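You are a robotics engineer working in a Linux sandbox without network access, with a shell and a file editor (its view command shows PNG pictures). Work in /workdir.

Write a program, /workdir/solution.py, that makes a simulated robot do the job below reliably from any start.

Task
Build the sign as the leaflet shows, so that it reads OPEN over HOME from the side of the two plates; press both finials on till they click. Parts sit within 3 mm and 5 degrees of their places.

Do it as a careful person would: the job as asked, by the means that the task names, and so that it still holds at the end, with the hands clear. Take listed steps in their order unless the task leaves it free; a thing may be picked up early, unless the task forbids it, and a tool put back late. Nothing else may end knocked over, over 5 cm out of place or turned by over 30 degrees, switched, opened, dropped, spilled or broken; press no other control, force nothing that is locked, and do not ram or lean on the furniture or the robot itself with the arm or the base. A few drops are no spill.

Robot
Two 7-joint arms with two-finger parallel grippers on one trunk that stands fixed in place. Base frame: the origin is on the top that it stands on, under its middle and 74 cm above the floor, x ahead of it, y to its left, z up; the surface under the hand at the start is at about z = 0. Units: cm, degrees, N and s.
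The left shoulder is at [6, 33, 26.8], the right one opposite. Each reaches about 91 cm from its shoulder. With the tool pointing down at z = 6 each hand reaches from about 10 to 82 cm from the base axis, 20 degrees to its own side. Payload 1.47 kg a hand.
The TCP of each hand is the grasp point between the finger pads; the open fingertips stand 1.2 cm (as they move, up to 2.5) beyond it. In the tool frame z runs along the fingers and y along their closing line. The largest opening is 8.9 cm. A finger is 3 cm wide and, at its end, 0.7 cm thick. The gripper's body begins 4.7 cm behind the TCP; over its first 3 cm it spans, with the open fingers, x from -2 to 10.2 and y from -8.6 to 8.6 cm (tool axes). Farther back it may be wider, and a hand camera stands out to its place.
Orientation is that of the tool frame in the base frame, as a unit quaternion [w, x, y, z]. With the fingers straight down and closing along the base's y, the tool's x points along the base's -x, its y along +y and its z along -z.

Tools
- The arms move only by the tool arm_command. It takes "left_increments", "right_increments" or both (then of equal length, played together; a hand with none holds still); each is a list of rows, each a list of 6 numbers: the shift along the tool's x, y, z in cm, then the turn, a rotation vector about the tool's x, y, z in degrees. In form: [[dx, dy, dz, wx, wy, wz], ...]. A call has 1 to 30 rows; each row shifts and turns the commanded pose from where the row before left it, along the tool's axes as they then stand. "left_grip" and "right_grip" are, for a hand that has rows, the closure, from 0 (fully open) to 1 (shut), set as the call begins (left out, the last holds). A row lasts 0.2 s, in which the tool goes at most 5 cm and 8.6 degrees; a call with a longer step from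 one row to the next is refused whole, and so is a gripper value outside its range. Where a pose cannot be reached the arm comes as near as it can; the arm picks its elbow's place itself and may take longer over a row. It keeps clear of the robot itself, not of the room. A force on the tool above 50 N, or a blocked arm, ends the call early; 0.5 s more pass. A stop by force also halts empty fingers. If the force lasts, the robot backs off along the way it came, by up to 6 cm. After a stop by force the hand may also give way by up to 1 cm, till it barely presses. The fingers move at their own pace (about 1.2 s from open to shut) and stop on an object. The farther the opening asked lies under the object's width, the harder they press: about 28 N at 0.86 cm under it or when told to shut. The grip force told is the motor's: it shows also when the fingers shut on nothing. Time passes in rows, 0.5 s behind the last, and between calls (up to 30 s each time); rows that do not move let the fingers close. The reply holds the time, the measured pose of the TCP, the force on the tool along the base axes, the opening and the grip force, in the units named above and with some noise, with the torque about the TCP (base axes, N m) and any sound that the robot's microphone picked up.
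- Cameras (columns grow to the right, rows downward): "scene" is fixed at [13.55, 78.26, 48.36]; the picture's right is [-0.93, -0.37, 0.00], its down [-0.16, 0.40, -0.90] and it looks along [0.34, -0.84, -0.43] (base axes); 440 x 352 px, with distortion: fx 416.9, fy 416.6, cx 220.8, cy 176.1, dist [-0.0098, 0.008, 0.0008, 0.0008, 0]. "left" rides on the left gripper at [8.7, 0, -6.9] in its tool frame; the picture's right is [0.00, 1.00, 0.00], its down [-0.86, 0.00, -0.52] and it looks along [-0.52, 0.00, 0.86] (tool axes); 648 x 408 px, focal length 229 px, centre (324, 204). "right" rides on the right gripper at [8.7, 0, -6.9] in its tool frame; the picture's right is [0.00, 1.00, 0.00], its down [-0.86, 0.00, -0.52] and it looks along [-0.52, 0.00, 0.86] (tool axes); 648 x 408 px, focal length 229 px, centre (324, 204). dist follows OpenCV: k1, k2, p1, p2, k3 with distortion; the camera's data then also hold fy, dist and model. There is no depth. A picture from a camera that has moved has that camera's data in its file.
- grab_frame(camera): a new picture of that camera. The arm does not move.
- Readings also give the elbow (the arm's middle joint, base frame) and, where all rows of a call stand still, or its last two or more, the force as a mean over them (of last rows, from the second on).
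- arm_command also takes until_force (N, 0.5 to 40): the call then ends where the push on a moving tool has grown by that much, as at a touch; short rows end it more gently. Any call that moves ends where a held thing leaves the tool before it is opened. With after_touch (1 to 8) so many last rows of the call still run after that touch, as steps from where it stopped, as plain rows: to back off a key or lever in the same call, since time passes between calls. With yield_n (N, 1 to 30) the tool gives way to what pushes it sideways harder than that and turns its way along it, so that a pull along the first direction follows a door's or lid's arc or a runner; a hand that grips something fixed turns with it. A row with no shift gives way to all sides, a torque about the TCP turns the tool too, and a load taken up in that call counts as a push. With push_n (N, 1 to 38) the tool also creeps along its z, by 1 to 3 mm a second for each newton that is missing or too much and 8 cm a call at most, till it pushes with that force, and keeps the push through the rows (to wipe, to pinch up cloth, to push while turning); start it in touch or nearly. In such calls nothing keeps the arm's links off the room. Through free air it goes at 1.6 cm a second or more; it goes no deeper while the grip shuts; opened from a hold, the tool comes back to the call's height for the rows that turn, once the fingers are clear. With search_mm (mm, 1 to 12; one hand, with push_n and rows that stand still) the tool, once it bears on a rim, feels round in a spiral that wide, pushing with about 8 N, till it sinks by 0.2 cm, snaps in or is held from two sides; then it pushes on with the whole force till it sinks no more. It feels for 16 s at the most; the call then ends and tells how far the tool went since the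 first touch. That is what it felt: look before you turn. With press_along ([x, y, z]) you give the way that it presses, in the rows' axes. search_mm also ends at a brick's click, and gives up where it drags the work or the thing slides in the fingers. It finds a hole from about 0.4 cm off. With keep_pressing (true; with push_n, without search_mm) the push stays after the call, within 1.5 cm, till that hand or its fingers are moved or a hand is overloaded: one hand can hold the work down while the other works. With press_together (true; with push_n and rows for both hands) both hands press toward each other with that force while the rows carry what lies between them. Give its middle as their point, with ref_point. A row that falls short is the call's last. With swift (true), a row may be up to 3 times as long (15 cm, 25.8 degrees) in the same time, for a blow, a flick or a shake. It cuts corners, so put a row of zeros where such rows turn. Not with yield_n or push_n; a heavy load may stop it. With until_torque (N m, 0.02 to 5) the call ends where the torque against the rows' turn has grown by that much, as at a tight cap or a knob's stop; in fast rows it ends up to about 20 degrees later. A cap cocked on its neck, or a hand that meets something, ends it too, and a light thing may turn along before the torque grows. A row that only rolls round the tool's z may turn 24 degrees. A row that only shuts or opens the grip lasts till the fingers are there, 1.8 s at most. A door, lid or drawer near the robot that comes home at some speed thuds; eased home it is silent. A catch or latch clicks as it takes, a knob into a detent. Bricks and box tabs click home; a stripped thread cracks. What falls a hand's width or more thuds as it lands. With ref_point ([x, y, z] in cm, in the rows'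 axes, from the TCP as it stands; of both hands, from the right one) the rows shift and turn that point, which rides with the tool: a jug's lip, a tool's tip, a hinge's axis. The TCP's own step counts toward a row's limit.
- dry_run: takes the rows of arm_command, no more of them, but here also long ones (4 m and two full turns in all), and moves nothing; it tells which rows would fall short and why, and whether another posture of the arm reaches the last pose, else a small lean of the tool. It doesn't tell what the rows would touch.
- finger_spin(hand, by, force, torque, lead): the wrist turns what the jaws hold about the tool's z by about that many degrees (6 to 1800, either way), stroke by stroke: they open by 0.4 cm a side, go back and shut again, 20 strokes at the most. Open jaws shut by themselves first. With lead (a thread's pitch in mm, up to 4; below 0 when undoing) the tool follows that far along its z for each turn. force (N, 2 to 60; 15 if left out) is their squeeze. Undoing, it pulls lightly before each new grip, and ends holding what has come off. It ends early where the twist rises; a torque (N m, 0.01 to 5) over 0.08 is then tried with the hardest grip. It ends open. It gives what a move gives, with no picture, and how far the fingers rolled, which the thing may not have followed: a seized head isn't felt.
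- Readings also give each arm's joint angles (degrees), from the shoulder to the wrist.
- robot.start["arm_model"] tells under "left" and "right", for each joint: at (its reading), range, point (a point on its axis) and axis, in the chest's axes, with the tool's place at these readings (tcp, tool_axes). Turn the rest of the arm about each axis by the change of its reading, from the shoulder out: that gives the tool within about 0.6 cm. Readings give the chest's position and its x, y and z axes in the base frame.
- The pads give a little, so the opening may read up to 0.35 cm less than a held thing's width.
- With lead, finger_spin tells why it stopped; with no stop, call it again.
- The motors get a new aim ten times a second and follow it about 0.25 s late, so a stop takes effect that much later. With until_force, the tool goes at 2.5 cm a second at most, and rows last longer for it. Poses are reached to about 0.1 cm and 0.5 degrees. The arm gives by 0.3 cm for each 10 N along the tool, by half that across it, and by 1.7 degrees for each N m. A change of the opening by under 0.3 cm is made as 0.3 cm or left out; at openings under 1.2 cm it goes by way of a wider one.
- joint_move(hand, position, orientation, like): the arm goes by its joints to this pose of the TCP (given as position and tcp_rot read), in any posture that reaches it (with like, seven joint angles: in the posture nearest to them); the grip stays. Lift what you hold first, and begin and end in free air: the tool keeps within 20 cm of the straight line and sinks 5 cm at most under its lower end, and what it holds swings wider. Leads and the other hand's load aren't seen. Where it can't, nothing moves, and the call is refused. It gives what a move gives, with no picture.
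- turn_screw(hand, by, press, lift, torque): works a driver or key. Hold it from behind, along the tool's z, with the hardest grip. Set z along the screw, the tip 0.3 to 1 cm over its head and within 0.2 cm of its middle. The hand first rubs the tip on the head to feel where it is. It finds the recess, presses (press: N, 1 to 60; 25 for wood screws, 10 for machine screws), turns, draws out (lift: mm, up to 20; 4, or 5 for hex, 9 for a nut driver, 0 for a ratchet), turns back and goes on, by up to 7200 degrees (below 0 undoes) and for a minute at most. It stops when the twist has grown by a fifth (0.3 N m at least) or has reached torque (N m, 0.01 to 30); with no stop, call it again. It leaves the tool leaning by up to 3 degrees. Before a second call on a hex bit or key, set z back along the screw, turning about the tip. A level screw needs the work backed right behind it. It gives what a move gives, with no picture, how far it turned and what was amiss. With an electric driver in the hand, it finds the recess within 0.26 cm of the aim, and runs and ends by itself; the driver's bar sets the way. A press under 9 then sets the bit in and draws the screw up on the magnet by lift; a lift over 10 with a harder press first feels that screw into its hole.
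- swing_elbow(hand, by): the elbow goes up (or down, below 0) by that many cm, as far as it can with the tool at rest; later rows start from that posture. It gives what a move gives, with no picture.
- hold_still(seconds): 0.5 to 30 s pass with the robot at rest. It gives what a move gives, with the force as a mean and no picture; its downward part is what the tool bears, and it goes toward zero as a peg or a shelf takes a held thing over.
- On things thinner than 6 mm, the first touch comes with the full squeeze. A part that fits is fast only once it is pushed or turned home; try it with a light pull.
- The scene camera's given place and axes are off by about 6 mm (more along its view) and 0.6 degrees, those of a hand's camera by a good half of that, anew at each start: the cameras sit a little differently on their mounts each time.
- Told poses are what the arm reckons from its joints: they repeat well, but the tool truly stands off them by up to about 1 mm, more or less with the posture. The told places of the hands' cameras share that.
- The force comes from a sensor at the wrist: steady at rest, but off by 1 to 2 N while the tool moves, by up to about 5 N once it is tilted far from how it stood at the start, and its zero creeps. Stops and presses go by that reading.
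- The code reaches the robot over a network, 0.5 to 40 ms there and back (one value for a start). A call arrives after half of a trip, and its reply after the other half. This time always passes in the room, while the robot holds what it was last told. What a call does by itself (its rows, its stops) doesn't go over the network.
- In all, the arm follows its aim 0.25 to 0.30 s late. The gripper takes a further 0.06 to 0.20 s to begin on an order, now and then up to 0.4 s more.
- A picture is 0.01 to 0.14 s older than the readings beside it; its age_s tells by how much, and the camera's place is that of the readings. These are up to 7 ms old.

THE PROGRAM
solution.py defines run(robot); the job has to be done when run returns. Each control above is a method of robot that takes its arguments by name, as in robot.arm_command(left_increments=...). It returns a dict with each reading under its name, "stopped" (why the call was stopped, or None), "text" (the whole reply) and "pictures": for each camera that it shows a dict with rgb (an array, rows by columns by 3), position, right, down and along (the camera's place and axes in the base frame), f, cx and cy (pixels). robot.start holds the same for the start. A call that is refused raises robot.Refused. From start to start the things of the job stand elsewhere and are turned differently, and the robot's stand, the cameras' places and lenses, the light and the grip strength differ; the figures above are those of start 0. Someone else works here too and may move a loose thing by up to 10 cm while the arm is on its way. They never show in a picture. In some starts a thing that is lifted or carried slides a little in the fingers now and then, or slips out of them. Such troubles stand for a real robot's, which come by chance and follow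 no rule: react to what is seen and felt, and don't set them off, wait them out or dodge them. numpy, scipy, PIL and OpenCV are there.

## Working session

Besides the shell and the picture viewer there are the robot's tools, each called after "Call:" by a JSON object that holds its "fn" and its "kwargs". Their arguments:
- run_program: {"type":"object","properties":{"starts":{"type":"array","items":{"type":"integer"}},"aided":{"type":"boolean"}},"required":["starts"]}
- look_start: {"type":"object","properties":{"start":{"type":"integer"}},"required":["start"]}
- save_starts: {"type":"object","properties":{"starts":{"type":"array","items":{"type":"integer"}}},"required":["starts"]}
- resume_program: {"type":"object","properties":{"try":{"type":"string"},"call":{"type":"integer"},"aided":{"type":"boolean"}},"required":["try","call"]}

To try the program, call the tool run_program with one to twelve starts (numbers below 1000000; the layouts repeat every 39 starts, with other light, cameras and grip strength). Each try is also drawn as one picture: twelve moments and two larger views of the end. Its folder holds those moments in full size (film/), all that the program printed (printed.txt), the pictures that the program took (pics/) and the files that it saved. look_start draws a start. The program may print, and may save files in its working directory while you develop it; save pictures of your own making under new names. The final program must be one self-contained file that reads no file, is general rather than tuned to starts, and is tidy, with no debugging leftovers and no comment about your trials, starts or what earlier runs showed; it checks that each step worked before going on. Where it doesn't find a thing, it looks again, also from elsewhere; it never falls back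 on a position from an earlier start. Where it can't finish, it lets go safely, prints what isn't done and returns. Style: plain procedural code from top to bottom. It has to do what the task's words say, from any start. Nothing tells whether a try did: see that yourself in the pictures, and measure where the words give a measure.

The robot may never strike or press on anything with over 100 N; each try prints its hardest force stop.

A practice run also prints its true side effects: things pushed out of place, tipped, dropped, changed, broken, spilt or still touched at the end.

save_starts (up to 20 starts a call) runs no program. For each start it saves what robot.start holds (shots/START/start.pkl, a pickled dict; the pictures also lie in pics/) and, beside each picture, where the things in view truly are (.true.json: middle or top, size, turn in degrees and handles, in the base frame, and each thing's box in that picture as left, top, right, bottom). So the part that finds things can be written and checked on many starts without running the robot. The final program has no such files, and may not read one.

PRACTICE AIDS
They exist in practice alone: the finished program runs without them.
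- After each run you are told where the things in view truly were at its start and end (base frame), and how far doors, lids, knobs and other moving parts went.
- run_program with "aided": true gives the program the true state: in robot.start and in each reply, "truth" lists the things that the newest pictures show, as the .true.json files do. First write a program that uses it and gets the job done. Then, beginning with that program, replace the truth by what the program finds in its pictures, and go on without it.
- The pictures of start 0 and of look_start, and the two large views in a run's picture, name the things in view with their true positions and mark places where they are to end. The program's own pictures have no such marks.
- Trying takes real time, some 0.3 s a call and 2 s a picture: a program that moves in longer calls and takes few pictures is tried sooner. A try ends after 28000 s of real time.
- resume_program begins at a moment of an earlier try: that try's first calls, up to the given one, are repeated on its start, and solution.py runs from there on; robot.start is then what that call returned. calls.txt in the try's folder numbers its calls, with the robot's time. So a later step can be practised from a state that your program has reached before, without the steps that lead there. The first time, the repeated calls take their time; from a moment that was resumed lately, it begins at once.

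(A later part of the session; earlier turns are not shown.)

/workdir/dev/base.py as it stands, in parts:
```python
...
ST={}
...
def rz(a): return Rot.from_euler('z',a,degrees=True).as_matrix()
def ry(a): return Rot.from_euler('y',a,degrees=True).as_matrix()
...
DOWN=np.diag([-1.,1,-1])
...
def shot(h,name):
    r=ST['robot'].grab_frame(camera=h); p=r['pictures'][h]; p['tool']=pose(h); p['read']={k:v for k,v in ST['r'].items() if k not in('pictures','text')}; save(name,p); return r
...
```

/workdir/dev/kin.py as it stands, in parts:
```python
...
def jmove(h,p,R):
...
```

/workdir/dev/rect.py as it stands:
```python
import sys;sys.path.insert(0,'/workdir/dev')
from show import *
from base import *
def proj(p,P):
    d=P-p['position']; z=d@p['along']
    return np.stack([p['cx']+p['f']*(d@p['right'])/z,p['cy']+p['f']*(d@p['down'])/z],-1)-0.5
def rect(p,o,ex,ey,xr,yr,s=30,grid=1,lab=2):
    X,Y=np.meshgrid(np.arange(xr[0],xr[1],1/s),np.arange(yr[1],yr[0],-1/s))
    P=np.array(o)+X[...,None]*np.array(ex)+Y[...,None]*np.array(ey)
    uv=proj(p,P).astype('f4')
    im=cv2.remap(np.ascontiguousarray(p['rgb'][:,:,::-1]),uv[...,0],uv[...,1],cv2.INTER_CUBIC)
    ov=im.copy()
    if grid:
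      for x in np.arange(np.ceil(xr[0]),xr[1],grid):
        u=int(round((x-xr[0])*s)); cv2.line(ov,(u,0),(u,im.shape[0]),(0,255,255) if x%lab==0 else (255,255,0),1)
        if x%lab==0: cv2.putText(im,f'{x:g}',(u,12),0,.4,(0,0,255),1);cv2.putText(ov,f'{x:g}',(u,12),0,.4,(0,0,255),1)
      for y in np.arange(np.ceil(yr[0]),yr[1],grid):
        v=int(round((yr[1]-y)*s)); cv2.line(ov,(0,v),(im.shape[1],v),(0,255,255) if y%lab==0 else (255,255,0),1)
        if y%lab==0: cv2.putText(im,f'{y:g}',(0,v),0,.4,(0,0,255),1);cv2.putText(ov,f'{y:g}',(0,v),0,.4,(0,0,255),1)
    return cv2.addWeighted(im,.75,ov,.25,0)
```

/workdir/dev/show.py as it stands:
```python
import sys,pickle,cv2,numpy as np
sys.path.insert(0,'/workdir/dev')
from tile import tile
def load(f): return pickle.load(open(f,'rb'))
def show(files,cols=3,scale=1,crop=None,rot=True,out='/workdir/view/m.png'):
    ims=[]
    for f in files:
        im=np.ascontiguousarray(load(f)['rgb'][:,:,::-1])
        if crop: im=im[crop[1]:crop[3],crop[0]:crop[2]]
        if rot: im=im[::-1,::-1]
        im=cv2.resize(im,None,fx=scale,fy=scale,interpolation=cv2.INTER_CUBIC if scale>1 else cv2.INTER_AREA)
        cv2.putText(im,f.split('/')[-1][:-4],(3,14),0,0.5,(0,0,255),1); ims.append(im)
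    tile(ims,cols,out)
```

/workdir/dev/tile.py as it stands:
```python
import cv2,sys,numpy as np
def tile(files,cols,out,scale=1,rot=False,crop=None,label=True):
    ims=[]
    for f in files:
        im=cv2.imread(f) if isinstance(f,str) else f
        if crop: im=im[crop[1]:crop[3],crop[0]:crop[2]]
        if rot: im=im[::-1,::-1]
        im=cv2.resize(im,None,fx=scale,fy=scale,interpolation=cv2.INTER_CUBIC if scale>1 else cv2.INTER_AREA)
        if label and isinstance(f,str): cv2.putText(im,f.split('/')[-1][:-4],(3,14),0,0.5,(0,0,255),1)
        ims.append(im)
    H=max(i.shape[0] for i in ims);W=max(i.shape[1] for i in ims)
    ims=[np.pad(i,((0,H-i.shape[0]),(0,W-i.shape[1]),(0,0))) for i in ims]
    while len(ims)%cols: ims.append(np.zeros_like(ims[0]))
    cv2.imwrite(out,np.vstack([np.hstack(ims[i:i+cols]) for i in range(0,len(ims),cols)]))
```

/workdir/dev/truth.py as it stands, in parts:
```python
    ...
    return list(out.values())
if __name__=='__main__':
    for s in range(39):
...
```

Call:
{"fn": "run_program", "kwargs": {"starts": [1,8,22], "aided": true}}

```text
start 1: the program ran to its end; ended at 34 s after 26 calls; force stops 0; side effects: none; picture: runs/008_start1/film.png
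truly, at the start (base frame, cm): sign plinth middle [39.1, -16.3, 1.5], turned 93.0 degrees; letter rail middle [27.1, -11.6, 1.1], turned -92.0 degrees; block letter middle [15.4, -10.0, 3.4], turned 47.0 degrees; block letter middle [44.2, 16.7, 3.4], turned 83.0 degrees; block letter middle [34.5, 28.2, 3.4], turned -112.0 degrees; block letter middle [55.6, 15.4, 3.4], turned -157.0 degrees; block letter middle [53.7, 26.7, 3.4], turned 86.0 degrees; block letter middle [23.3, 11.6, 3.4], turned -84.0 degrees; block letter middle [37.2, 11.0, 3.4], turned 81.0 degrees; block letter middle [23.9, 18.0, 3.4], turned -32.0 degrees; sign post middle [39.1, -44.2, 0.9], turned 93.0 degrees; sign post middle [49.5, -39.2, 0.9], turned 89.0 degrees; day plate middle [21.0, -27.9, 1.8], turned 81.0 degrees; time plate middle [29.4, -47.7, 1.8], turned 12.0 degrees; ball finial middle [18.6, -41.0, 1.3], turned -111.0 degrees; ball finial middle [59.0, -40.5, 1.3], turned -172.0 degrees
truly, at the end (base frame, cm): sign plinth middle [39.1, -16.3, 1.5], turned 93.0 degrees; letter rail middle [27.1, -11.6, 1.1], turned -92.0 degrees; block letter middle [15.4, -10.0, 3.4], turned 47.0 degrees; block letter middle [44.2, 16.7, 3.4], turned 83.0 degrees; block letter middle [34.5, 28.2, 3.4], turned -112.0 degrees; block letter middle [55.6, 15.4, 3.4], turned -157.0 degrees; block letter middle [53.7, 26.7, 3.4], turned 86.0 degrees; block letter middle [23.3, 11.6, 3.4], turned -84.0 degrees; block letter middle [37.2, 11.0, 3.4], turned 81.0 degrees; block letter middle [23.9, 18.0, 3.4], turned -32.0 degrees; sign post middle [39.1, -44.2, 0.9], turned 93.0 degrees; sign post middle [49.5, -39.2, 0.9], turned 89.0 degrees; day plate middle [21.0, -27.9, 1.8], turned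 81.0 degrees; time plate middle [29.4, -47.7, 1.8], turned 12.0 degrees; ball finial middle [18.6, -41.0, 1.3], turned -111.0 degrees; ball finial middle [59.0, -40.5, 1.3], turned -172.0 degrees
t0 1798414919.1140773
right jm dt 3.1 real 6.4 dq 117 err [ 0.01  0.03 -0.01] 0.30 [ -55.  -28.    0.  118.   -0.   90. -115.] [ 3. -0. -2.  0. -1. -0.  1.] fk [0.06 0.01 0.04] None
left jm dt 2.1 real 4.1 dq 67 err [0.   0.02 0.03] 0.34 [  6. -10.   0. 123.   0.  68. -84.] [ 1. -0. -1.  0. -0. -0.  0.] fk [0.02 0.03 0.06] None
left jm dt 1.4 real 2.8 dq 34 err [-0.07  0.01  0.  ] 0.40 [  9. -43.   0. 148.   0.  76. -81.] [-1. -0.  0.  0.  0. -0. -0.] fk [ 0.01 -0.01  0.03] None
left jm dt 1.9 real 3.5 dq 54 err [ 0.04 -0.11 -0.02] 0.16 [ 33.   5.   0. 106.   0.  69. -27.] [-4.  0.  4. -0. -0.  0.  0.] fk [-0.03  0.    0.03] None
left jm dt 2.0 real 4.0 dq 56 err [-0.05 -0.01 -0.04] 0.21 [48. 43.  0. 49.  0. 87. 18.] [-0. -0.  1.  1. -1. -0.  0.] fk [ 0.07  0.09 -0.04] None
left jm dt 2.6 real 5.0 dq 86 err [-0.05  0.   -0.03] 0.41 [ 57. -25.   0. 135.   0.  69.  87.] [-4. -0.  3.  0.  1. -0. -1.] fk [ 0.04 -0.02  0.04] None
left jm dt 1.6 real 3.4 dq 36 err [-0.04 -0.05  0.04] 0.19 [69. 10.  0. 99.  0. 71. 99.] [-6. -0.  6.  0. -1. -0.  1.] fk [ 0.06  0.06 -0.02] None
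left jm dt 5.0 real 8.9 dq 213 err [0.03 0.01 0.03] 0.47 [ -55.  -28.    0.  118.    0.   90. -115.] [ 4. -0. -3. -0. -1.  0.  2.] fk [ 0.   -0.07 -0.02] None
right jm dt 1.3 real 3.1 dq 27 err [0.01 0.07 0.01] 0.46 [ -27.  -37.    0.  144.    0.   73. -117.] [ 2.  0. -2. -0. -1.  0.  2.] fk [ 0.05 -0.    0.03] None
right jm dt 2.1 real 3.9 dq 30 err [-0.08  0.    0.1 ] 0.28 [ -18.   -7.    0.  119.   -0.   68. -108.] [-3. -0.  3. -0.  0.  0. -0.] fk [ 0.   -0.06  0.03] None
right jm dt 2.8 real 5.4 dq 63 err [ 0.04 -0.06 -0.02] 0.25 [ 16.  -8.   0. 120.  -0.  68. -44.] [-2.  0.  2.  0.  1. -0. -0.] fk [-0.02  0.02 -0.01] None
right jm dt 2.1 real 4.0 dq 29 err [-0.02 -0.09  0.08] 0.30 [ 41.  16.   0.  91.  -0.  73. -49.] [-2. -0.  2. -0. -0.  0.  0.] fk [0.02 0.05 0.04] None
right jm dt 4.3 real 8.3 dq 138 err [-0.03  0.01  0.01] 0.19 [ 59.  -9.   0. 121.  -0.  68.  89.] [-2. -0.  2.  0.  0. -0. -0.] fk [ 0.02  0.03 -0.  ] None
right jm dt 2.0 real 4.3 dq 64 err [-0.01 -0.04  0.03] 0.28 [ 24. -39.   0. 145.   0.  73.  24.] [-0. -0.  0.  0.  0.  0.  0.] fk [-0.01 -0.   -0.03] None
t1 1798415000.5262134

start 8: the program ran to its end; ended at 36 s after 26 calls; force stops 0; side effects: none; picture: runs/008_start8/film.png
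truly, at the start (base frame, cm): sign plinth middle [43.8, 0.2, 1.5], turned -100.0 degrees; letter rail middle [23.7, -1.2, 1.1], turned -91.0 degrees; block letter middle [19.6, 35.1, 3.4], turned -74.0 degrees; block letter middle [19.7, 47.9, 3.4], turned -127.0 degrees; block letter middle [34.2, 24.2, 3.4], turned 130.0 degrees; block letter middle [7.8, 23.9, 3.4], turned -74.0 degrees; block letter middle [24.2, 28.3, 3.4], turned -12.0 degrees; block letter middle [35.9, 38.5, 3.4], turned -116.0 degrees; block letter middle [45.9, 29.5, 3.4], turned 8.0 degrees; block letter middle [45.9, 38.0, 3.4], turned -62.0 degrees; sign post middle [41.8, -28.3, 0.9], turned 97.0 degrees; sign post middle [50.9, -28.1, 0.9], turned 85.0 degrees; day plate middle [30.2, -29.9, 1.8], turned -96.0 degrees; time plate middle [10.7, -16.7, 1.8], turned 170.0 degrees; ball finial middle [65.0, -33.0, 1.3], turned -126.0 degrees; ball finial middle [24.4, -21.8, 1.3], turned -128.0 degrees
truly, at the end (base frame, cm): sign plinth middle [43.8, 0.2, 1.5], turned -100.0 degrees; letter rail middle [23.7, -1.2, 1.1], turned -91.0 degrees; block letter middle [19.6, 35.1, 3.4], turned -74.0 degrees; block letter middle [19.7, 47.9, 3.4], turned -127.0 degrees; block letter middle [34.2, 24.2, 3.4], turned 130.0 degrees; block letter middle [7.8, 23.9, 3.4], turned -74.0 degrees; block letter middle [24.2, 28.3, 3.4], turned -12.0 degrees; block letter middle [35.9, 38.5, 3.4], turned -116.0 degrees; block letter middle [45.9, 29.5, 3.4], turned 8.0 degrees; block letter middle [45.9, 38.0, 3.4], turned -62.0 degrees; sign post middle [41.8, -28.3, 0.9], turned 97.0 degrees; sign post middle [50.9, -28.1, 0.9], turned 85.0 degrees; day plate middle [30.2, -29.9, 1.8], turned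 -96.0 degrees; time plate middle [10.7, -16.7, 1.8], turned 170.0 degrees; ball finial middle [24.4, -21.8, 1.3], turned -128.0 degrees; round bulb middle [31.0, 50.5, 3.8], turned -90.0 degrees
t0 1798414923.9751122
right jm dt 3.3 real 7.2 dq 125 err [-0.01 -0.01 -0.02] 0.11 [ -55.  -28.    0.  118.    0.   90. -115.] [ 3. -0. -2.  0. -1. -0.  1.] fk [ 0.01  0.02 -0.03] None
left jm dt 2.5 real 4.9 dq 83 err [0.02 0.01 0.05] 0.36 [ -16.   -7.    0.  120.    0.   68. -106.] [ 2.  0. -2. -0.  0.  0.  0.] fk [0.01 0.04 0.04] None
left jm dt 1.4 real 2.4 dq 31 err [-0.02  0.03 -0.02] 0.28 [ -25.  -38.    0.  145.    0.   73. -115.] [ 1. -0. -1.  0. -0. -0.  1.] fk [ 0.03 -0.02  0.03] None
left jm dt 2.2 real 4.5 dq 69 err [ 0.   -0.02  0.01] 0.00 [ 14.  -8.   0. 120.   0.  68. -46.] [-2. -0.  2. -0.  0.  0. -0.] fk [-0.02  0.03  0.03] None
left jm dt 2.6 real 5.0 dq 53 err [ 0.04  0.06 -0.01] 0.16 [37. 14.  0. 94.  0. 72.  7.] [-3. -0.  4.  0. -1. -0.  1.] fk [-0.02  0.03  0.01] None
left jm dt 1.8 real 3.6 dq 52 err [-0.01  0.11 -0.06] 0.29 [ 26. -37.   0. 144.   0.  73.  56.] [ 1. -0. -0.  0. -0. -0.  1.] fk [-0.04 -0.03  0.  ] None
left jm dt 1.7 real 3.2 dq 34 err [-0.05  0.05  0.01] 0.21 [ 60. -19.   0. 130.   0.  68.  90.] [ 1. -0. -1. -0. -0.  0.  0.] fk [ 0.02 -0.03  0.02] None
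left jm dt 5.6 real 10.9 dq 204 err [ 0.01 -0.04 -0.02] 0.30 [ -55.  -28.    0.  118.    0.   90. -115.] [ 3. -0. -2.  0. -1. -0.  1.] fk [-0.    0.01 -0.02] None
right jm dt 1.9 real 4.5 dq 59 err [ 0.05  0.04 -0.04] 0.30 [  7. -44.   0. 148.   0.  76. -83.] [ 0.  0.  0.  0. -0. -0.  0.] fk [-0.04 -0.   -0.01] None
right jm dt 2.3 real 3.8 dq 33 err [-0.04  0.11  0.  ] 0.11 [  4. -10.   0. 123.   0.  68. -86.] [ 3. -0. -2.  0. -1. -0.  1.] fk [-0.   -0.04  0.  ] None
right jm dt 2.8 real 5.4 dq 59 err [0.01 0.03 0.  ] 0.28 [ 34.   6.   0. 105.   0.  70. -26.] [-1.  0.  1. -0. -0.  0. -0.] fk [ 0.01 -0.05  0.03] None
right jm dt 2.3 real 4.9 dq 74 err [-0.03  0.05 -0.03] 0.20 [ 52.  54.   0.  30.   0.  95. -38.] [-1. -0.  2.  1. -1. -0.  0.] fk [-0.07  0.03 -0.01] None
right jm dt 3.5 real 7.1 dq 135 err [0.04 0.   0.02] 0.16 [68. 20.  0. 86.  0. 74. 98.] [ 2. -0. -3.  0.  1. -0. -1.] fk [ 0.   -0.01 -0.02] None
right jm dt 1.7 real 3.4 dq 48 err [ 0.03 -0.02 -0.03] 0.11 [ 52. -23.   0. 134.   0.  69.  52.] [-0. -0.  0.  0. -0. -0. -0.] fk [ 0.01 -0.02  0.02] None
t1 1798415009.4227526

start 22: the program ran to its end; ended at 35 s after 26 calls; force stops 0; side effects: none; picture: runs/008_start22/film.png
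truly, at the start (base frame, cm): sign plinth middle [29.9, -41.3, 1.5], turned -90.0 degrees; letter rail middle [17.0, -40.0, 1.1], turned -99.0 degrees; block letter middle [28.5, -10.0, 3.4], turned 55.0 degrees; block letter middle [39.6, -4.0, 3.4], turned -84.0 degrees; block letter middle [40.7, -18.5, 3.4], turned -95.0 degrees; block letter middle [3.2, -7.7, 3.4], turned 163.0 degrees; block letter middle [20.9, -16.7, 3.4], turned 154.0 degrees; block letter middle [17.2, -9.7, 3.4], turned 70.0 degrees; block letter middle [2.6, -48.3, 3.4], turned -162.0 degrees; block letter middle [33.0, -16.5, 3.4], turned -132.0 degrees; sign post middle [41.4, -73.9, 0.9], turned 101.0 degrees; sign post middle [25.8, -72.2, 0.9], turned 65.0 degrees; day plate middle [6.9, -65.6, 1.8], turned 118.0 degrees; time plate middle [41.0, -60.3, 1.8], turned -125.0 degrees; ball finial middle [15.2, -77.9, 1.3], turned -122.0 degrees; ball finial middle [41.0, -53.2, 1.3], turned 58.0 degrees
truly, at the end (base frame, cm): sign plinth middle [29.9, -41.3, 1.5], turned -90.0 degrees; letter rail middle [17.0, -40.0, 1.1], turned -99.0 degrees; block letter middle [28.5, -10.0, 3.4], turned 55.0 degrees; block letter middle [39.6, -4.0, 3.4], turned -84.0 degrees; block letter middle [40.7, -18.5, 3.4], turned -95.0 degrees; block letter middle [3.2, -7.7, 3.4], turned 163.0 degrees; block letter middle [20.9, -16.7, 3.4], turned 154.0 degrees; block letter middle [17.2, -9.7, 3.4], turned 70.0 degrees; block letter middle [2.6, -48.3, 3.4], turned -162.0 degrees; block letter middle [33.0, -16.5, 3.4], turned -132.0 degrees; sign post middle [41.4, -73.9, 0.9], turned 101.0 degrees; sign post middle [25.8, -72.2, 0.9], turned 65.0 degrees; day plate middle [6.9, -65.6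, 1.8], turned 118.0 degrees; time plate middle [41.0, -60.3, 1.8], turned -125.0 degrees; ball finial middle [15.2, -77.9, 1.3], turned -122.0 degrees; ball finial middle [41.0, -53.2, 1.3], turned 58.0 degrees
t0 1798414921.0213463
right jm dt 4.9 real 9.9 dq 205 err [-0.04  0.04  0.04] 0.15 [ -55.  -28.    0.  118.   -0.   90. -115.] [ 4. -0. -3.  0. -1. -0.  1.] fk [ 0.   -0.01  0.02] None
left jm dt 2.4 real 4.6 dq 78 err [0.02 0.04 0.05] 0.23 [ 35.   7.   0. 103.   0.  70. -55.] [ 2. -0. -2. -0.  0.  0. -0.] fk [-0.01 -0.02 -0.03] None
left jm dt 1.7 real 2.5 dq 32 err [-0.01  0.03 -0.01] 0.23 [ 57. -25.   0. 135.   0.  69. -33.] [-2. -0.  1.  0.  1. -0. -1.] fk [-0.02 -0.01  0.02] None
left jm dt 2.7 real 5.6 dq 96 err [ 0.04 -0.   -0.12] 0.26 [51. 48.  0. 41.  0. 91. -9.] [-0.  1. -0. -1. -0.  1. -0.] fk [ 0.07  0.06 -0.01] None
REFUSED [ 50.  -41.3  26. ] [59. 55.  0. 38. -0. 83. 29.] it found no way there; nothing moved
left jm dt 3.1 real 5.9 dq 109 err [ 0.03 -0.    0.02] 0.16 [ 71.  20.   0.  86.   0.  74. 101.] [ 1.  0. -2.  0.  0. -0. -0.] fk [ 0.06 -0.01 -0.02] None
REFUSED [ 25.  -41.3  26. ] [ 76.  71.   0.   4.  -0. 103. 106.] it found no way there; nothing moved
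left jm dt 5.3 real 9.3 dq 214 err [-0.07 -0.02 -0.01] 0.15 [ -55.  -28.    0.  118.    0.   90. -115.] [ 4. -0. -3.  0. -1. -0.  1.] fk [-0.02 -0.01 -0.01] None
right jm dt 1.4 real 3.4 dq 32 err [ 0.    0.03 -0.02] 0.20 [ -56.   -2.    0.  114.   -0.   68. -146.] [ 3. -0. -3.  0.  0. -0. -0.] fk [ 0.02 -0.01 -0.01] None
right jm dt 2.2 real 4.1 dq 26 err [-0.13 -0.05  0.03] 0.16 [ -42.   18.    0.   88.   -0.   74. -132.] [-2. -0.  2. -0. -1.  0.  0.] fk [0.03 0.01 0.03] None
right jm dt 2.0 real 3.8 dq 54 err [-0.19 -0.03 -0.02] 0.16 [-18.  -7.   0. 119.  -0.  68. -78.] [-1. -0.  1.  0.  0.  0. -0.] fk [-0.01 -0.03 -0.05] None
right jm dt 2.4 real 4.6 dq 34 err [ 0.03 -0.08  0.02] 0.26 [ 16.  -8.   0. 120.  -0.  68. -74.] [-0.  0.  0. -0. -0.  0. -0.] fk [0.02 0.   0.06] None
right jm dt 4.1 real 8.3 dq 128 err [ 0.04 -0.01 -0.03] 0.27 [ 24. -38.   0. 145.  -0.  73.  54.] [-2. -0.  1.  0.  1. -0. -1.] fk [-0.01  0.02 -0.01] None
right jm dt 2.5 real 5.1 dq 80 err [ 0.   -0.02 -0.01] 0.43 [-27. -37.   0. 144.  -0.  73. -27.] [-0.  0. -0. -0.  0.  0.  0.] fk [-0.01 -0.03 -0.04] None
t1 1798415002.8113785
```

```bash
cd /workdir; python3 -c "
import sys;sys.path.insert(0,'dev')
from show import *
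show([f'runs/008_start8/s{i}.pkl' for i in (0,1,2,3,4,5,6,7,11)]+[f'runs/008_start22/s{i}.pkl' for i in (6,10,11)],3,1,rot=False)"
```

```text
(no output)
```

View /workdir/view/m.png

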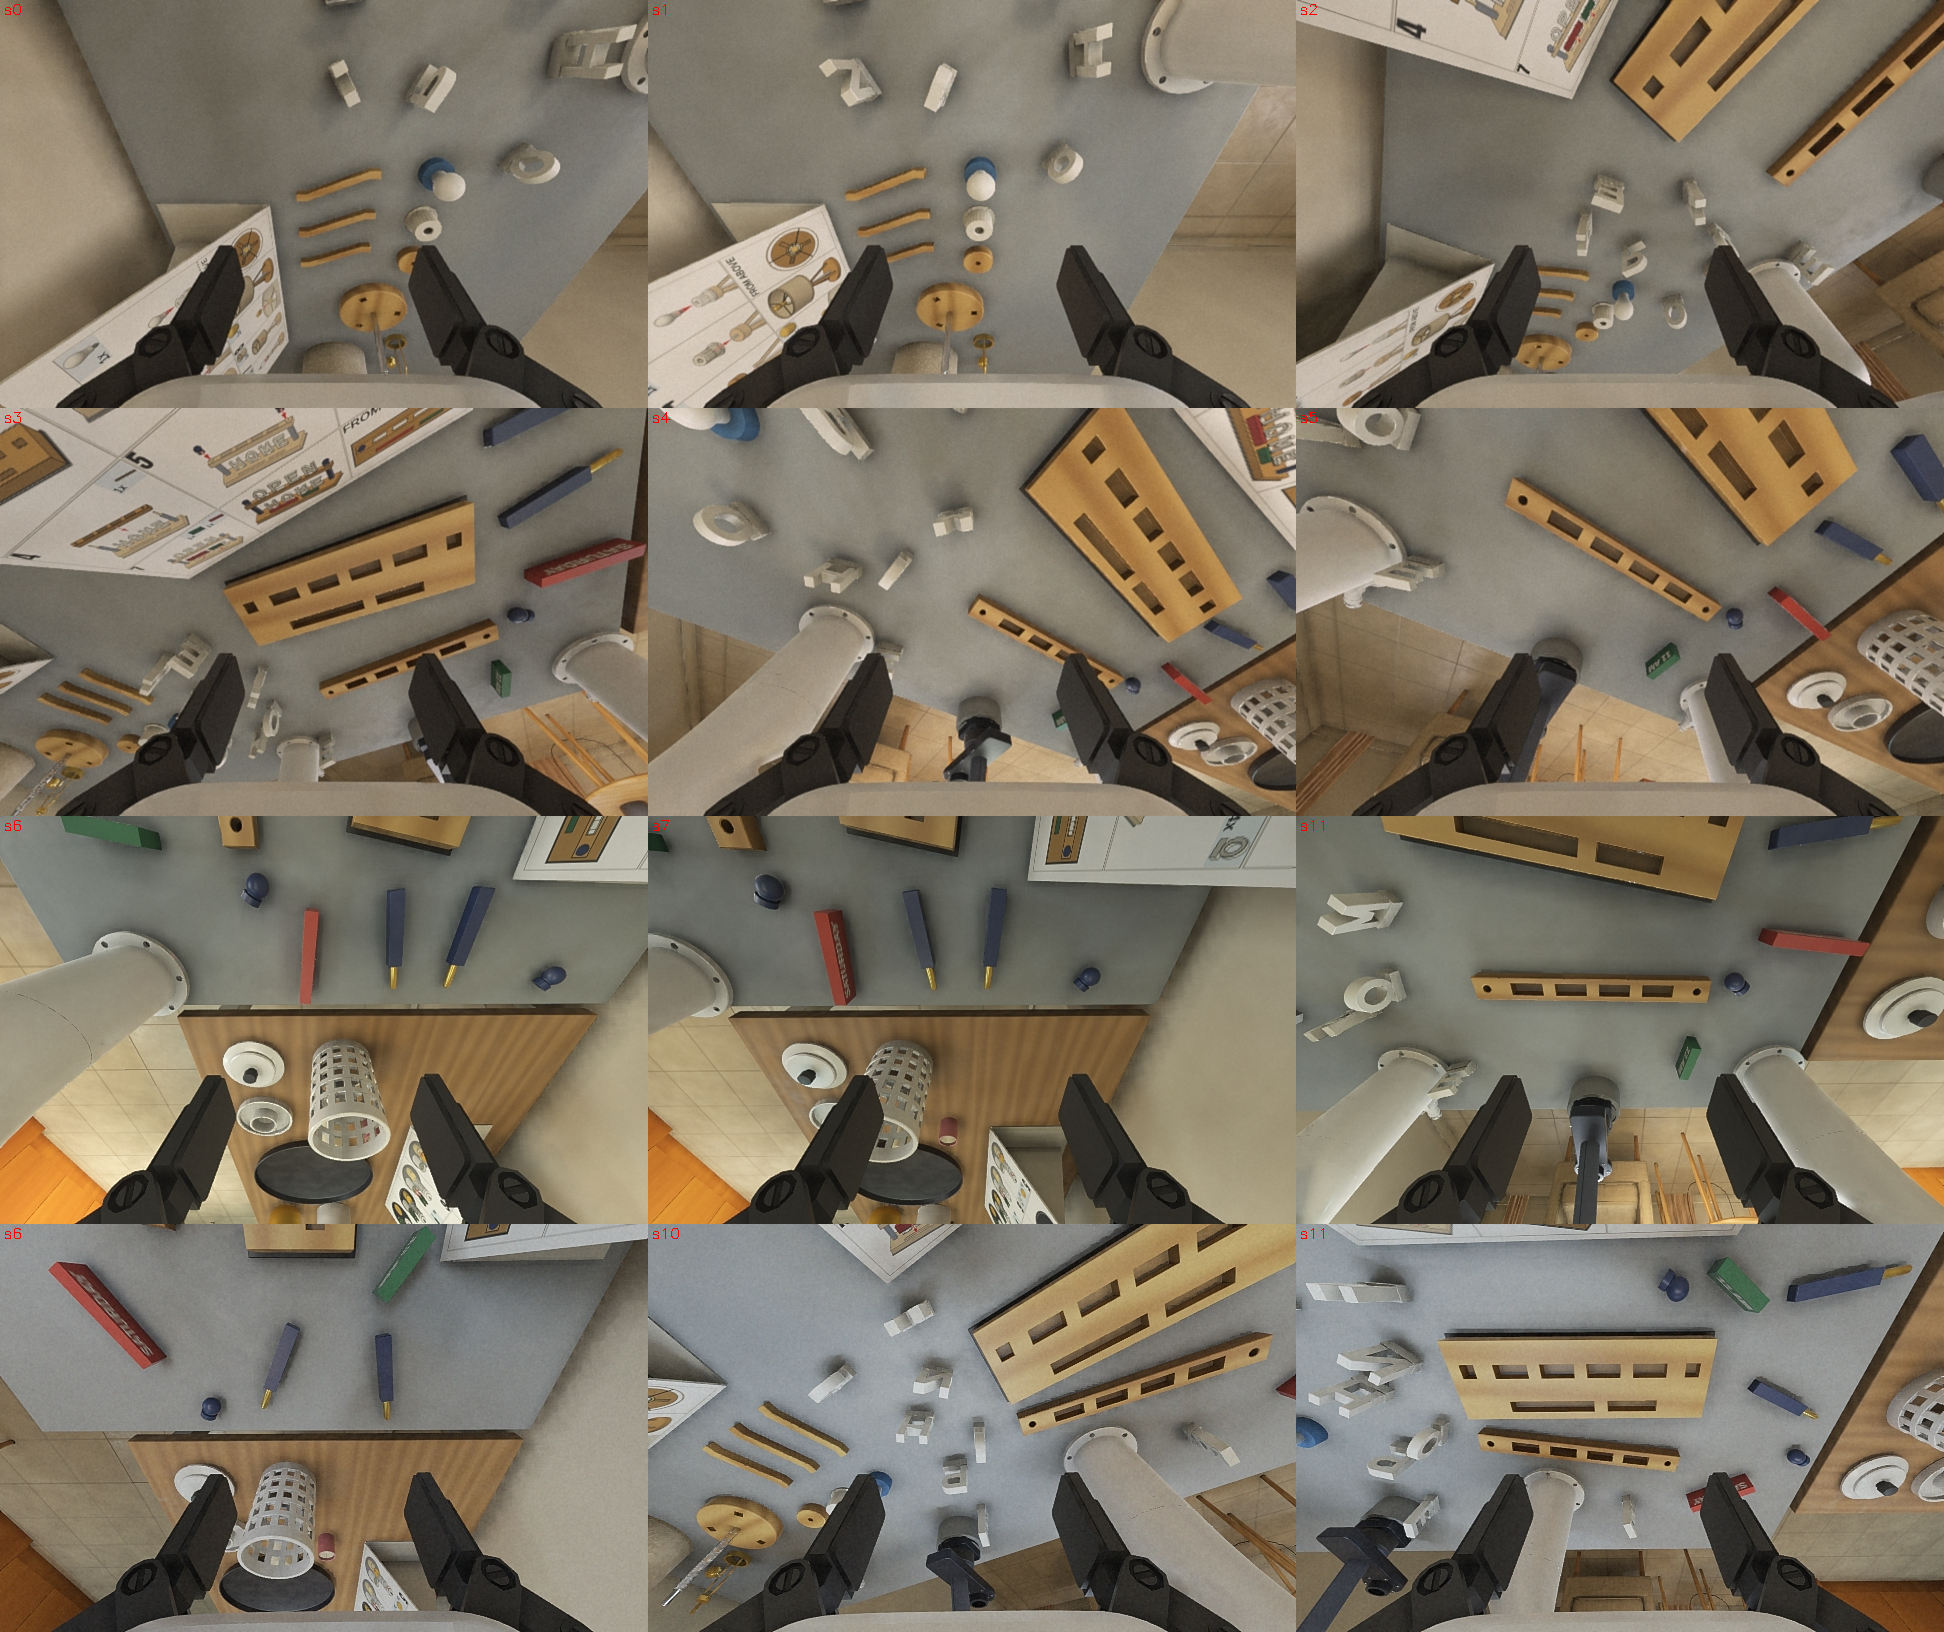

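```bash
cd /workdir; cat > dev/ortho.py <<'E'
from rect import *
import glob
def fmask():
    m=np.ones((408,648),np.uint8)
    for s in (1,-1):
        P=np.array([[215,240],[245,245],[245,300],[205,370],[200,408],[40,408],[60,375],[130,335],[165,315]])
        P[:,0]=324+s*(P[:,0]-324); cv2.fillPoly(m,[P],0)
    m[370:]=0
    return m
def ortho(pics,xr,yr,s=6,z=0):
    Y,X=np.meshgrid(np.arange(yr[1],yr[0],-1/s),np.arange(xr[1],xr[0],-1/s))
    P=np.stack([X,Y,X*0+z],-1); best=np.full(X.shape,1e9); out=np.zeros(X.shape+(3,),np.uint8)
    for p in pics:
        uv=proj(p,P).astype('f4'); ok=cv2.remap(fmask(),uv[...,0],uv[...,1],cv2.INTER_NEAREST)>0
        ok&=(P-p['position'])@p['along']>1
        d=np.linalg.norm(P-p['position'],axis=-1); im=cv2.remap(np.ascontiguousarray(p['rgb'][:,:,::-1]),uv[...,0],uv[...,1],cv2.INTER_LINEAR)
        u=ok&(d<best); out[u]=im[u]; best[u]=d[u]
    for x in range(xr[0],xr[1],10):
        v=int((xr[1]-x)*s); out[v:v+1,::3]=(0,255,255); cv2.putText(out,str(x),(0,v),0,.4,(0,0,255))
    for y in range(yr[0],yr[1],10):
        u=int((yr[1]-y)*s); out[::3,u:u+1]=(0,255,255); cv2.putText(out,str(y),(u,10),0,.4,(0,0,255))
    return out
if __name__=='__main__':
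    tile([ortho([load(f) for f in glob.glob(f'/workdir/runs/008_start{s}/s*.pkl')],(-10,90),(-100,100),5.5) for s in (1,8,22)],1,'/workdir/view/m.png')
E
cd dev; python3 ortho.py
```

```text
(no output)
```

View /workdir/view/m.png

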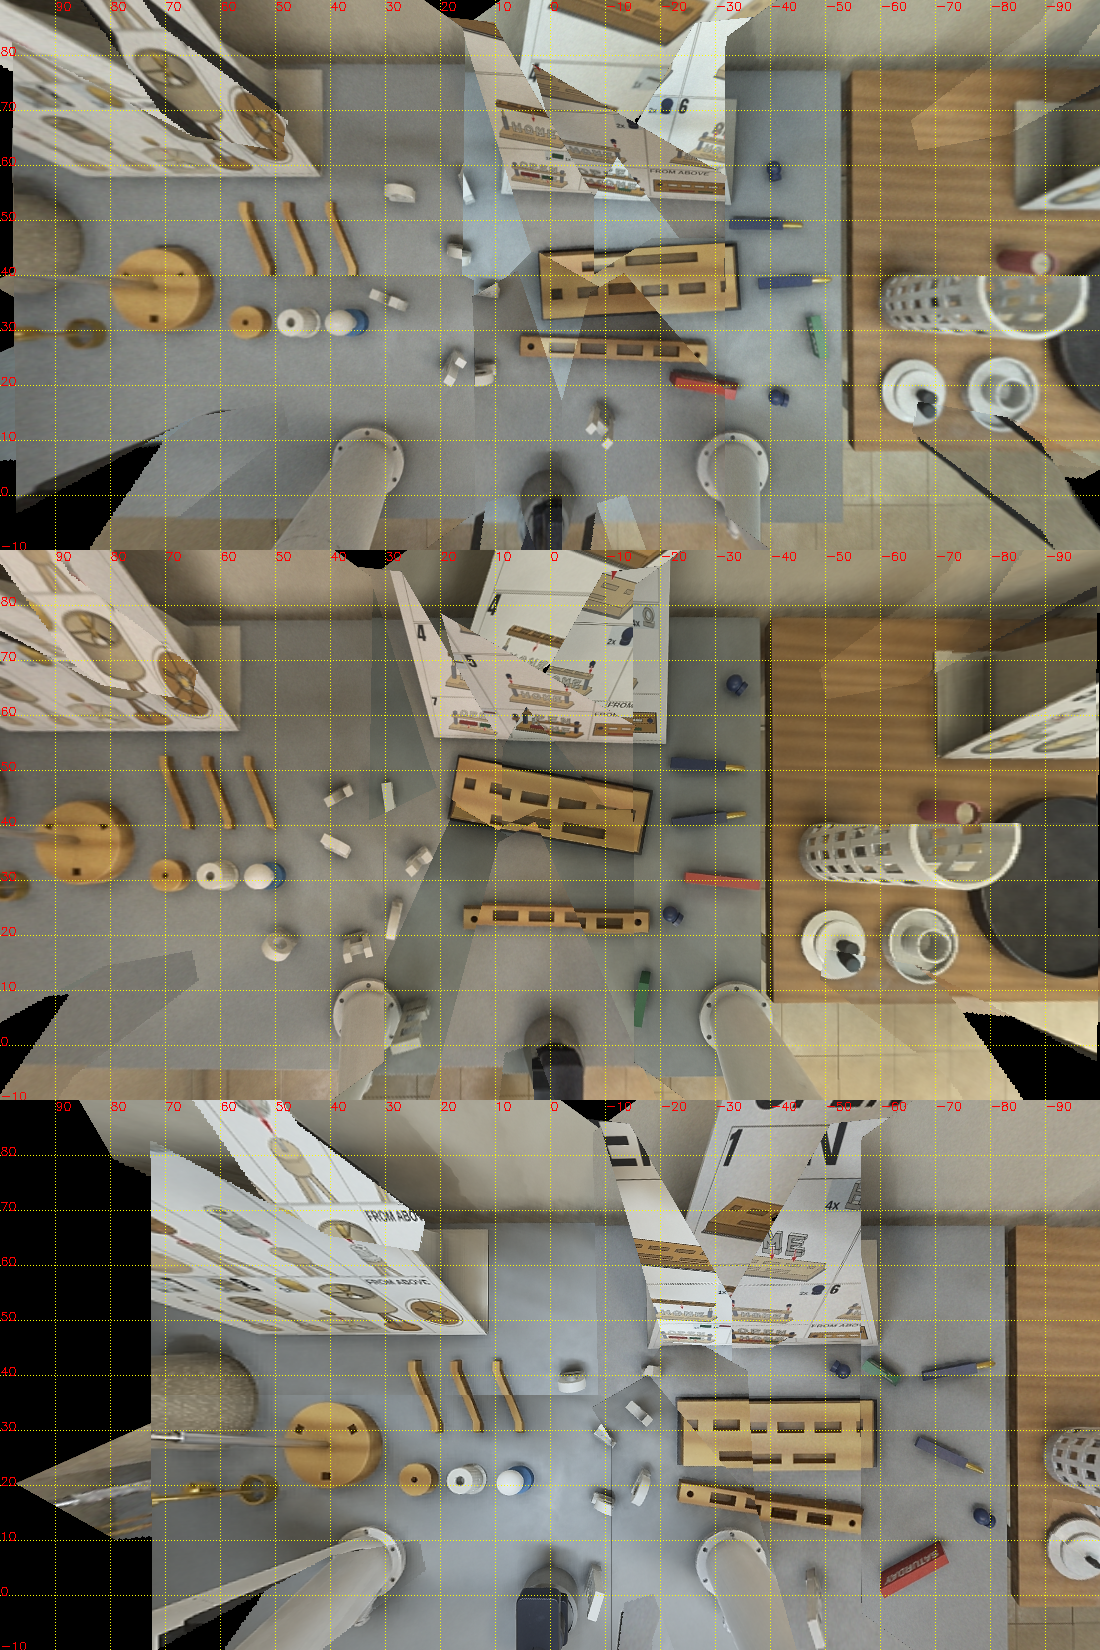

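```bash
cd /workdir; cat dev/base.py dev/kin.py > solution.py; cat >> solution.py <<'E'
def jlook(h,name,target,az,el,dist):
    d=rz(az)@np.array([np.sin(np.radians(el)),0,-np.cos(np.radians(el))])
    R=rz(az)@ry(-(el-31.1))@DOWN
    p=np.array(target)-d*dist-R@np.array([8.7,0,-6.9])
    jmove(h,p,R); return shot(h,name)
def run(robot):
    import io,sys
    ST['robot']=robot; ST['r']=robot.start; ST['model']=robot.start['arm_model']
    T=robot.start['truth']; pickle.dump(T,open('truth.pkl','wb'))
    sys.stdout=open('log.txt','w')
    jmove('right',[25,-60,38],rz(-120)@DOWN)
    for a in (60,120,180,-120,-60):
        jmove('left',[40,0,16],rz(a)@DOWN); shot('left',f'cal{a}')
    jlook('left','mast0',[0,0,15],180,85,32)
    jlook('left','mast1',[3,0,15],-100,85,30)
    jlook('left','base0',[6,-33,20],-120,85,45)
    jmove('left',[35,20,26],rz(180)@DOWN)
    for i,t in enumerate([t for t in T if 'block' in t['name']]):
        x,y,_=t['centre']; a=t['yaw']+90
        if np.hypot(x-6,y-33)<13: continue
        if np.cos(np.radians(a-200))<0: a+=180
        jmove('left',[x+4,y,24],rz(a)@DOWN) if x>30 else None
        jlook('left',f'let{i}a',[x,y,4],a,55,16)
        jlook('left',f'let{i}b',[x,y,4],a+30,45,16)
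    sys.stdout.flush()
E
```

```text
(no output)
```

Call:
{"fn": "run_program", "kwargs": {"starts": [8], "aided": true}}

```text
start 8: the program ran to its end; ended at 50 s after 50 calls; force stops 0; side effects: none; picture: runs/009_start8/film.png
truly, at the start (base frame, cm): sign plinth middle [43.8, 0.2, 1.5], turned -100.0 degrees; letter rail middle [23.7, -1.2, 1.1], turned -91.0 degrees; block letter middle [19.6, 35.1, 3.4], turned -74.0 degrees; block letter middle [19.7, 47.9, 3.4], turned -127.0 degrees; block letter middle [34.2, 24.2, 3.4], turned 130.0 degrees; block letter middle [7.8, 23.9, 3.4], turned -74.0 degrees; block letter middle [24.2, 28.3, 3.4], turned -12.0 degrees; block letter middle [35.9, 38.5, 3.4], turned -116.0 degrees; block letter middle [45.9, 29.5, 3.4], turned 8.0 degrees; block letter middle [45.9, 38.0, 3.4], turned -62.0 degrees; sign post middle [41.8, -28.3, 0.9], turned 97.0 degrees; sign post middle [50.9, -28.1, 0.9], turned 85.0 degrees; day plate middle [30.2, -29.9, 1.8], turned -96.0 degrees; time plate middle [10.7, -16.7, 1.8], turned 170.0 degrees; ball finial middle [65.0, -33.0, 1.3], turned -126.0 degrees; ball finial middle [24.4, -21.8, 1.3], turned -128.0 degrees
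truly, at the end (base frame, cm): sign plinth middle [43.8, 0.2, 1.5], turned -100.0 degrees; letter rail middle [23.7, -1.2, 1.1], turned -91.0 degrees; block letter middle [19.6, 35.1, 3.4], turned -74.0 degrees; block letter middle [19.7, 47.9, 3.4], turned -127.0 degrees; block letter middle [34.2, 24.2, 3.4], turned 130.0 degrees; block letter middle [7.8, 23.9, 3.4], turned -74.0 degrees; block letter middle [24.2, 28.3, 3.4], turned -12.0 degrees; block letter middle [35.9, 38.5, 3.4], turned -116.0 degrees; block letter middle [45.9, 29.5, 3.4], turned 8.0 degrees; block letter middle [45.9, 38.0, 3.4], turned -62.0 degrees; day plate middle [30.2, -29.9, 1.8], turned -96.0 degrees; time plate middle [10.7, -16.7, 1.8], turned 170.0 degrees; ball finial middle [24.4, -21.8, 1.3], turned -128.0 degrees; lamp leg middle [46.0, 52.5, 0.8], turned -90.0 degrees; round bulb middle [31.0, 50.5, 3.8], turned -90.0 degrees; bulb stand middle [31.0, 50.5, 1.0], turned -90.0 degrees
```

```bash
cd /workdir; grep -n REF runs/009_start8/log.txt | cut -c1-120; python3 -c "
import sys;sys.path.insert(0,'dev')
from rect import *
import os
d='runs/009_start8/'
T=[t for t in load(d+'truth.pkl') if 'block' in t['name']]
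ims=[]
for i,t in enumerate(T):
    if not os.path.exists(d+f'let{i}a.pkl'): continue
    p=load(d+f'let{i}a.pkl'); a=np.radians(t['yaw']); ex=np.array([np.cos(a),np.sin(a),0]); n=np.array([-ex[1],ex[0],0])
    c=np.array(t['centre'][:2]+[0]); 
    if (p['position']-c)@n<0:n=-n
    ims.append(rect(p,c+.7*n,ex,[0,0,1],(-3.5,3.5),(-1,8.5),50,1,1))
ims=[np.clip((i.astype(float)-60)*2,0,255).astype('u1') for i in ims]
tile(ims,4,'view/m.png')
tile([rect(load(d+'mast0.pkl'),[0,0,0],[0,1,0],[0,0,1],(-20,20),(-2,45),12,2,4),rect(load(d+'mast1.pkl'),[0,0,0],[1,0,0],[0,0,1],(-20,20),(-2,45),12,2,4),rect(load(d+'base0.pkl'),[6,-33,0],[.87,-.5,0],[0,0,1],(-20,20),(-2,45),12,2,4)],3,'view/n.png')
"
```

```text
8:REFUSED [ 6.33138862 18.8932437  20.57872941] [ 112. -199.    0.  186.  -15.  139.  176.] it found no way there; nothi
19:REFUSED [23.82581082 29.45163587 10.70574875] [ -4. -70.   0. 185.  15.  63.  97.] it found no way there; nothing mov
```

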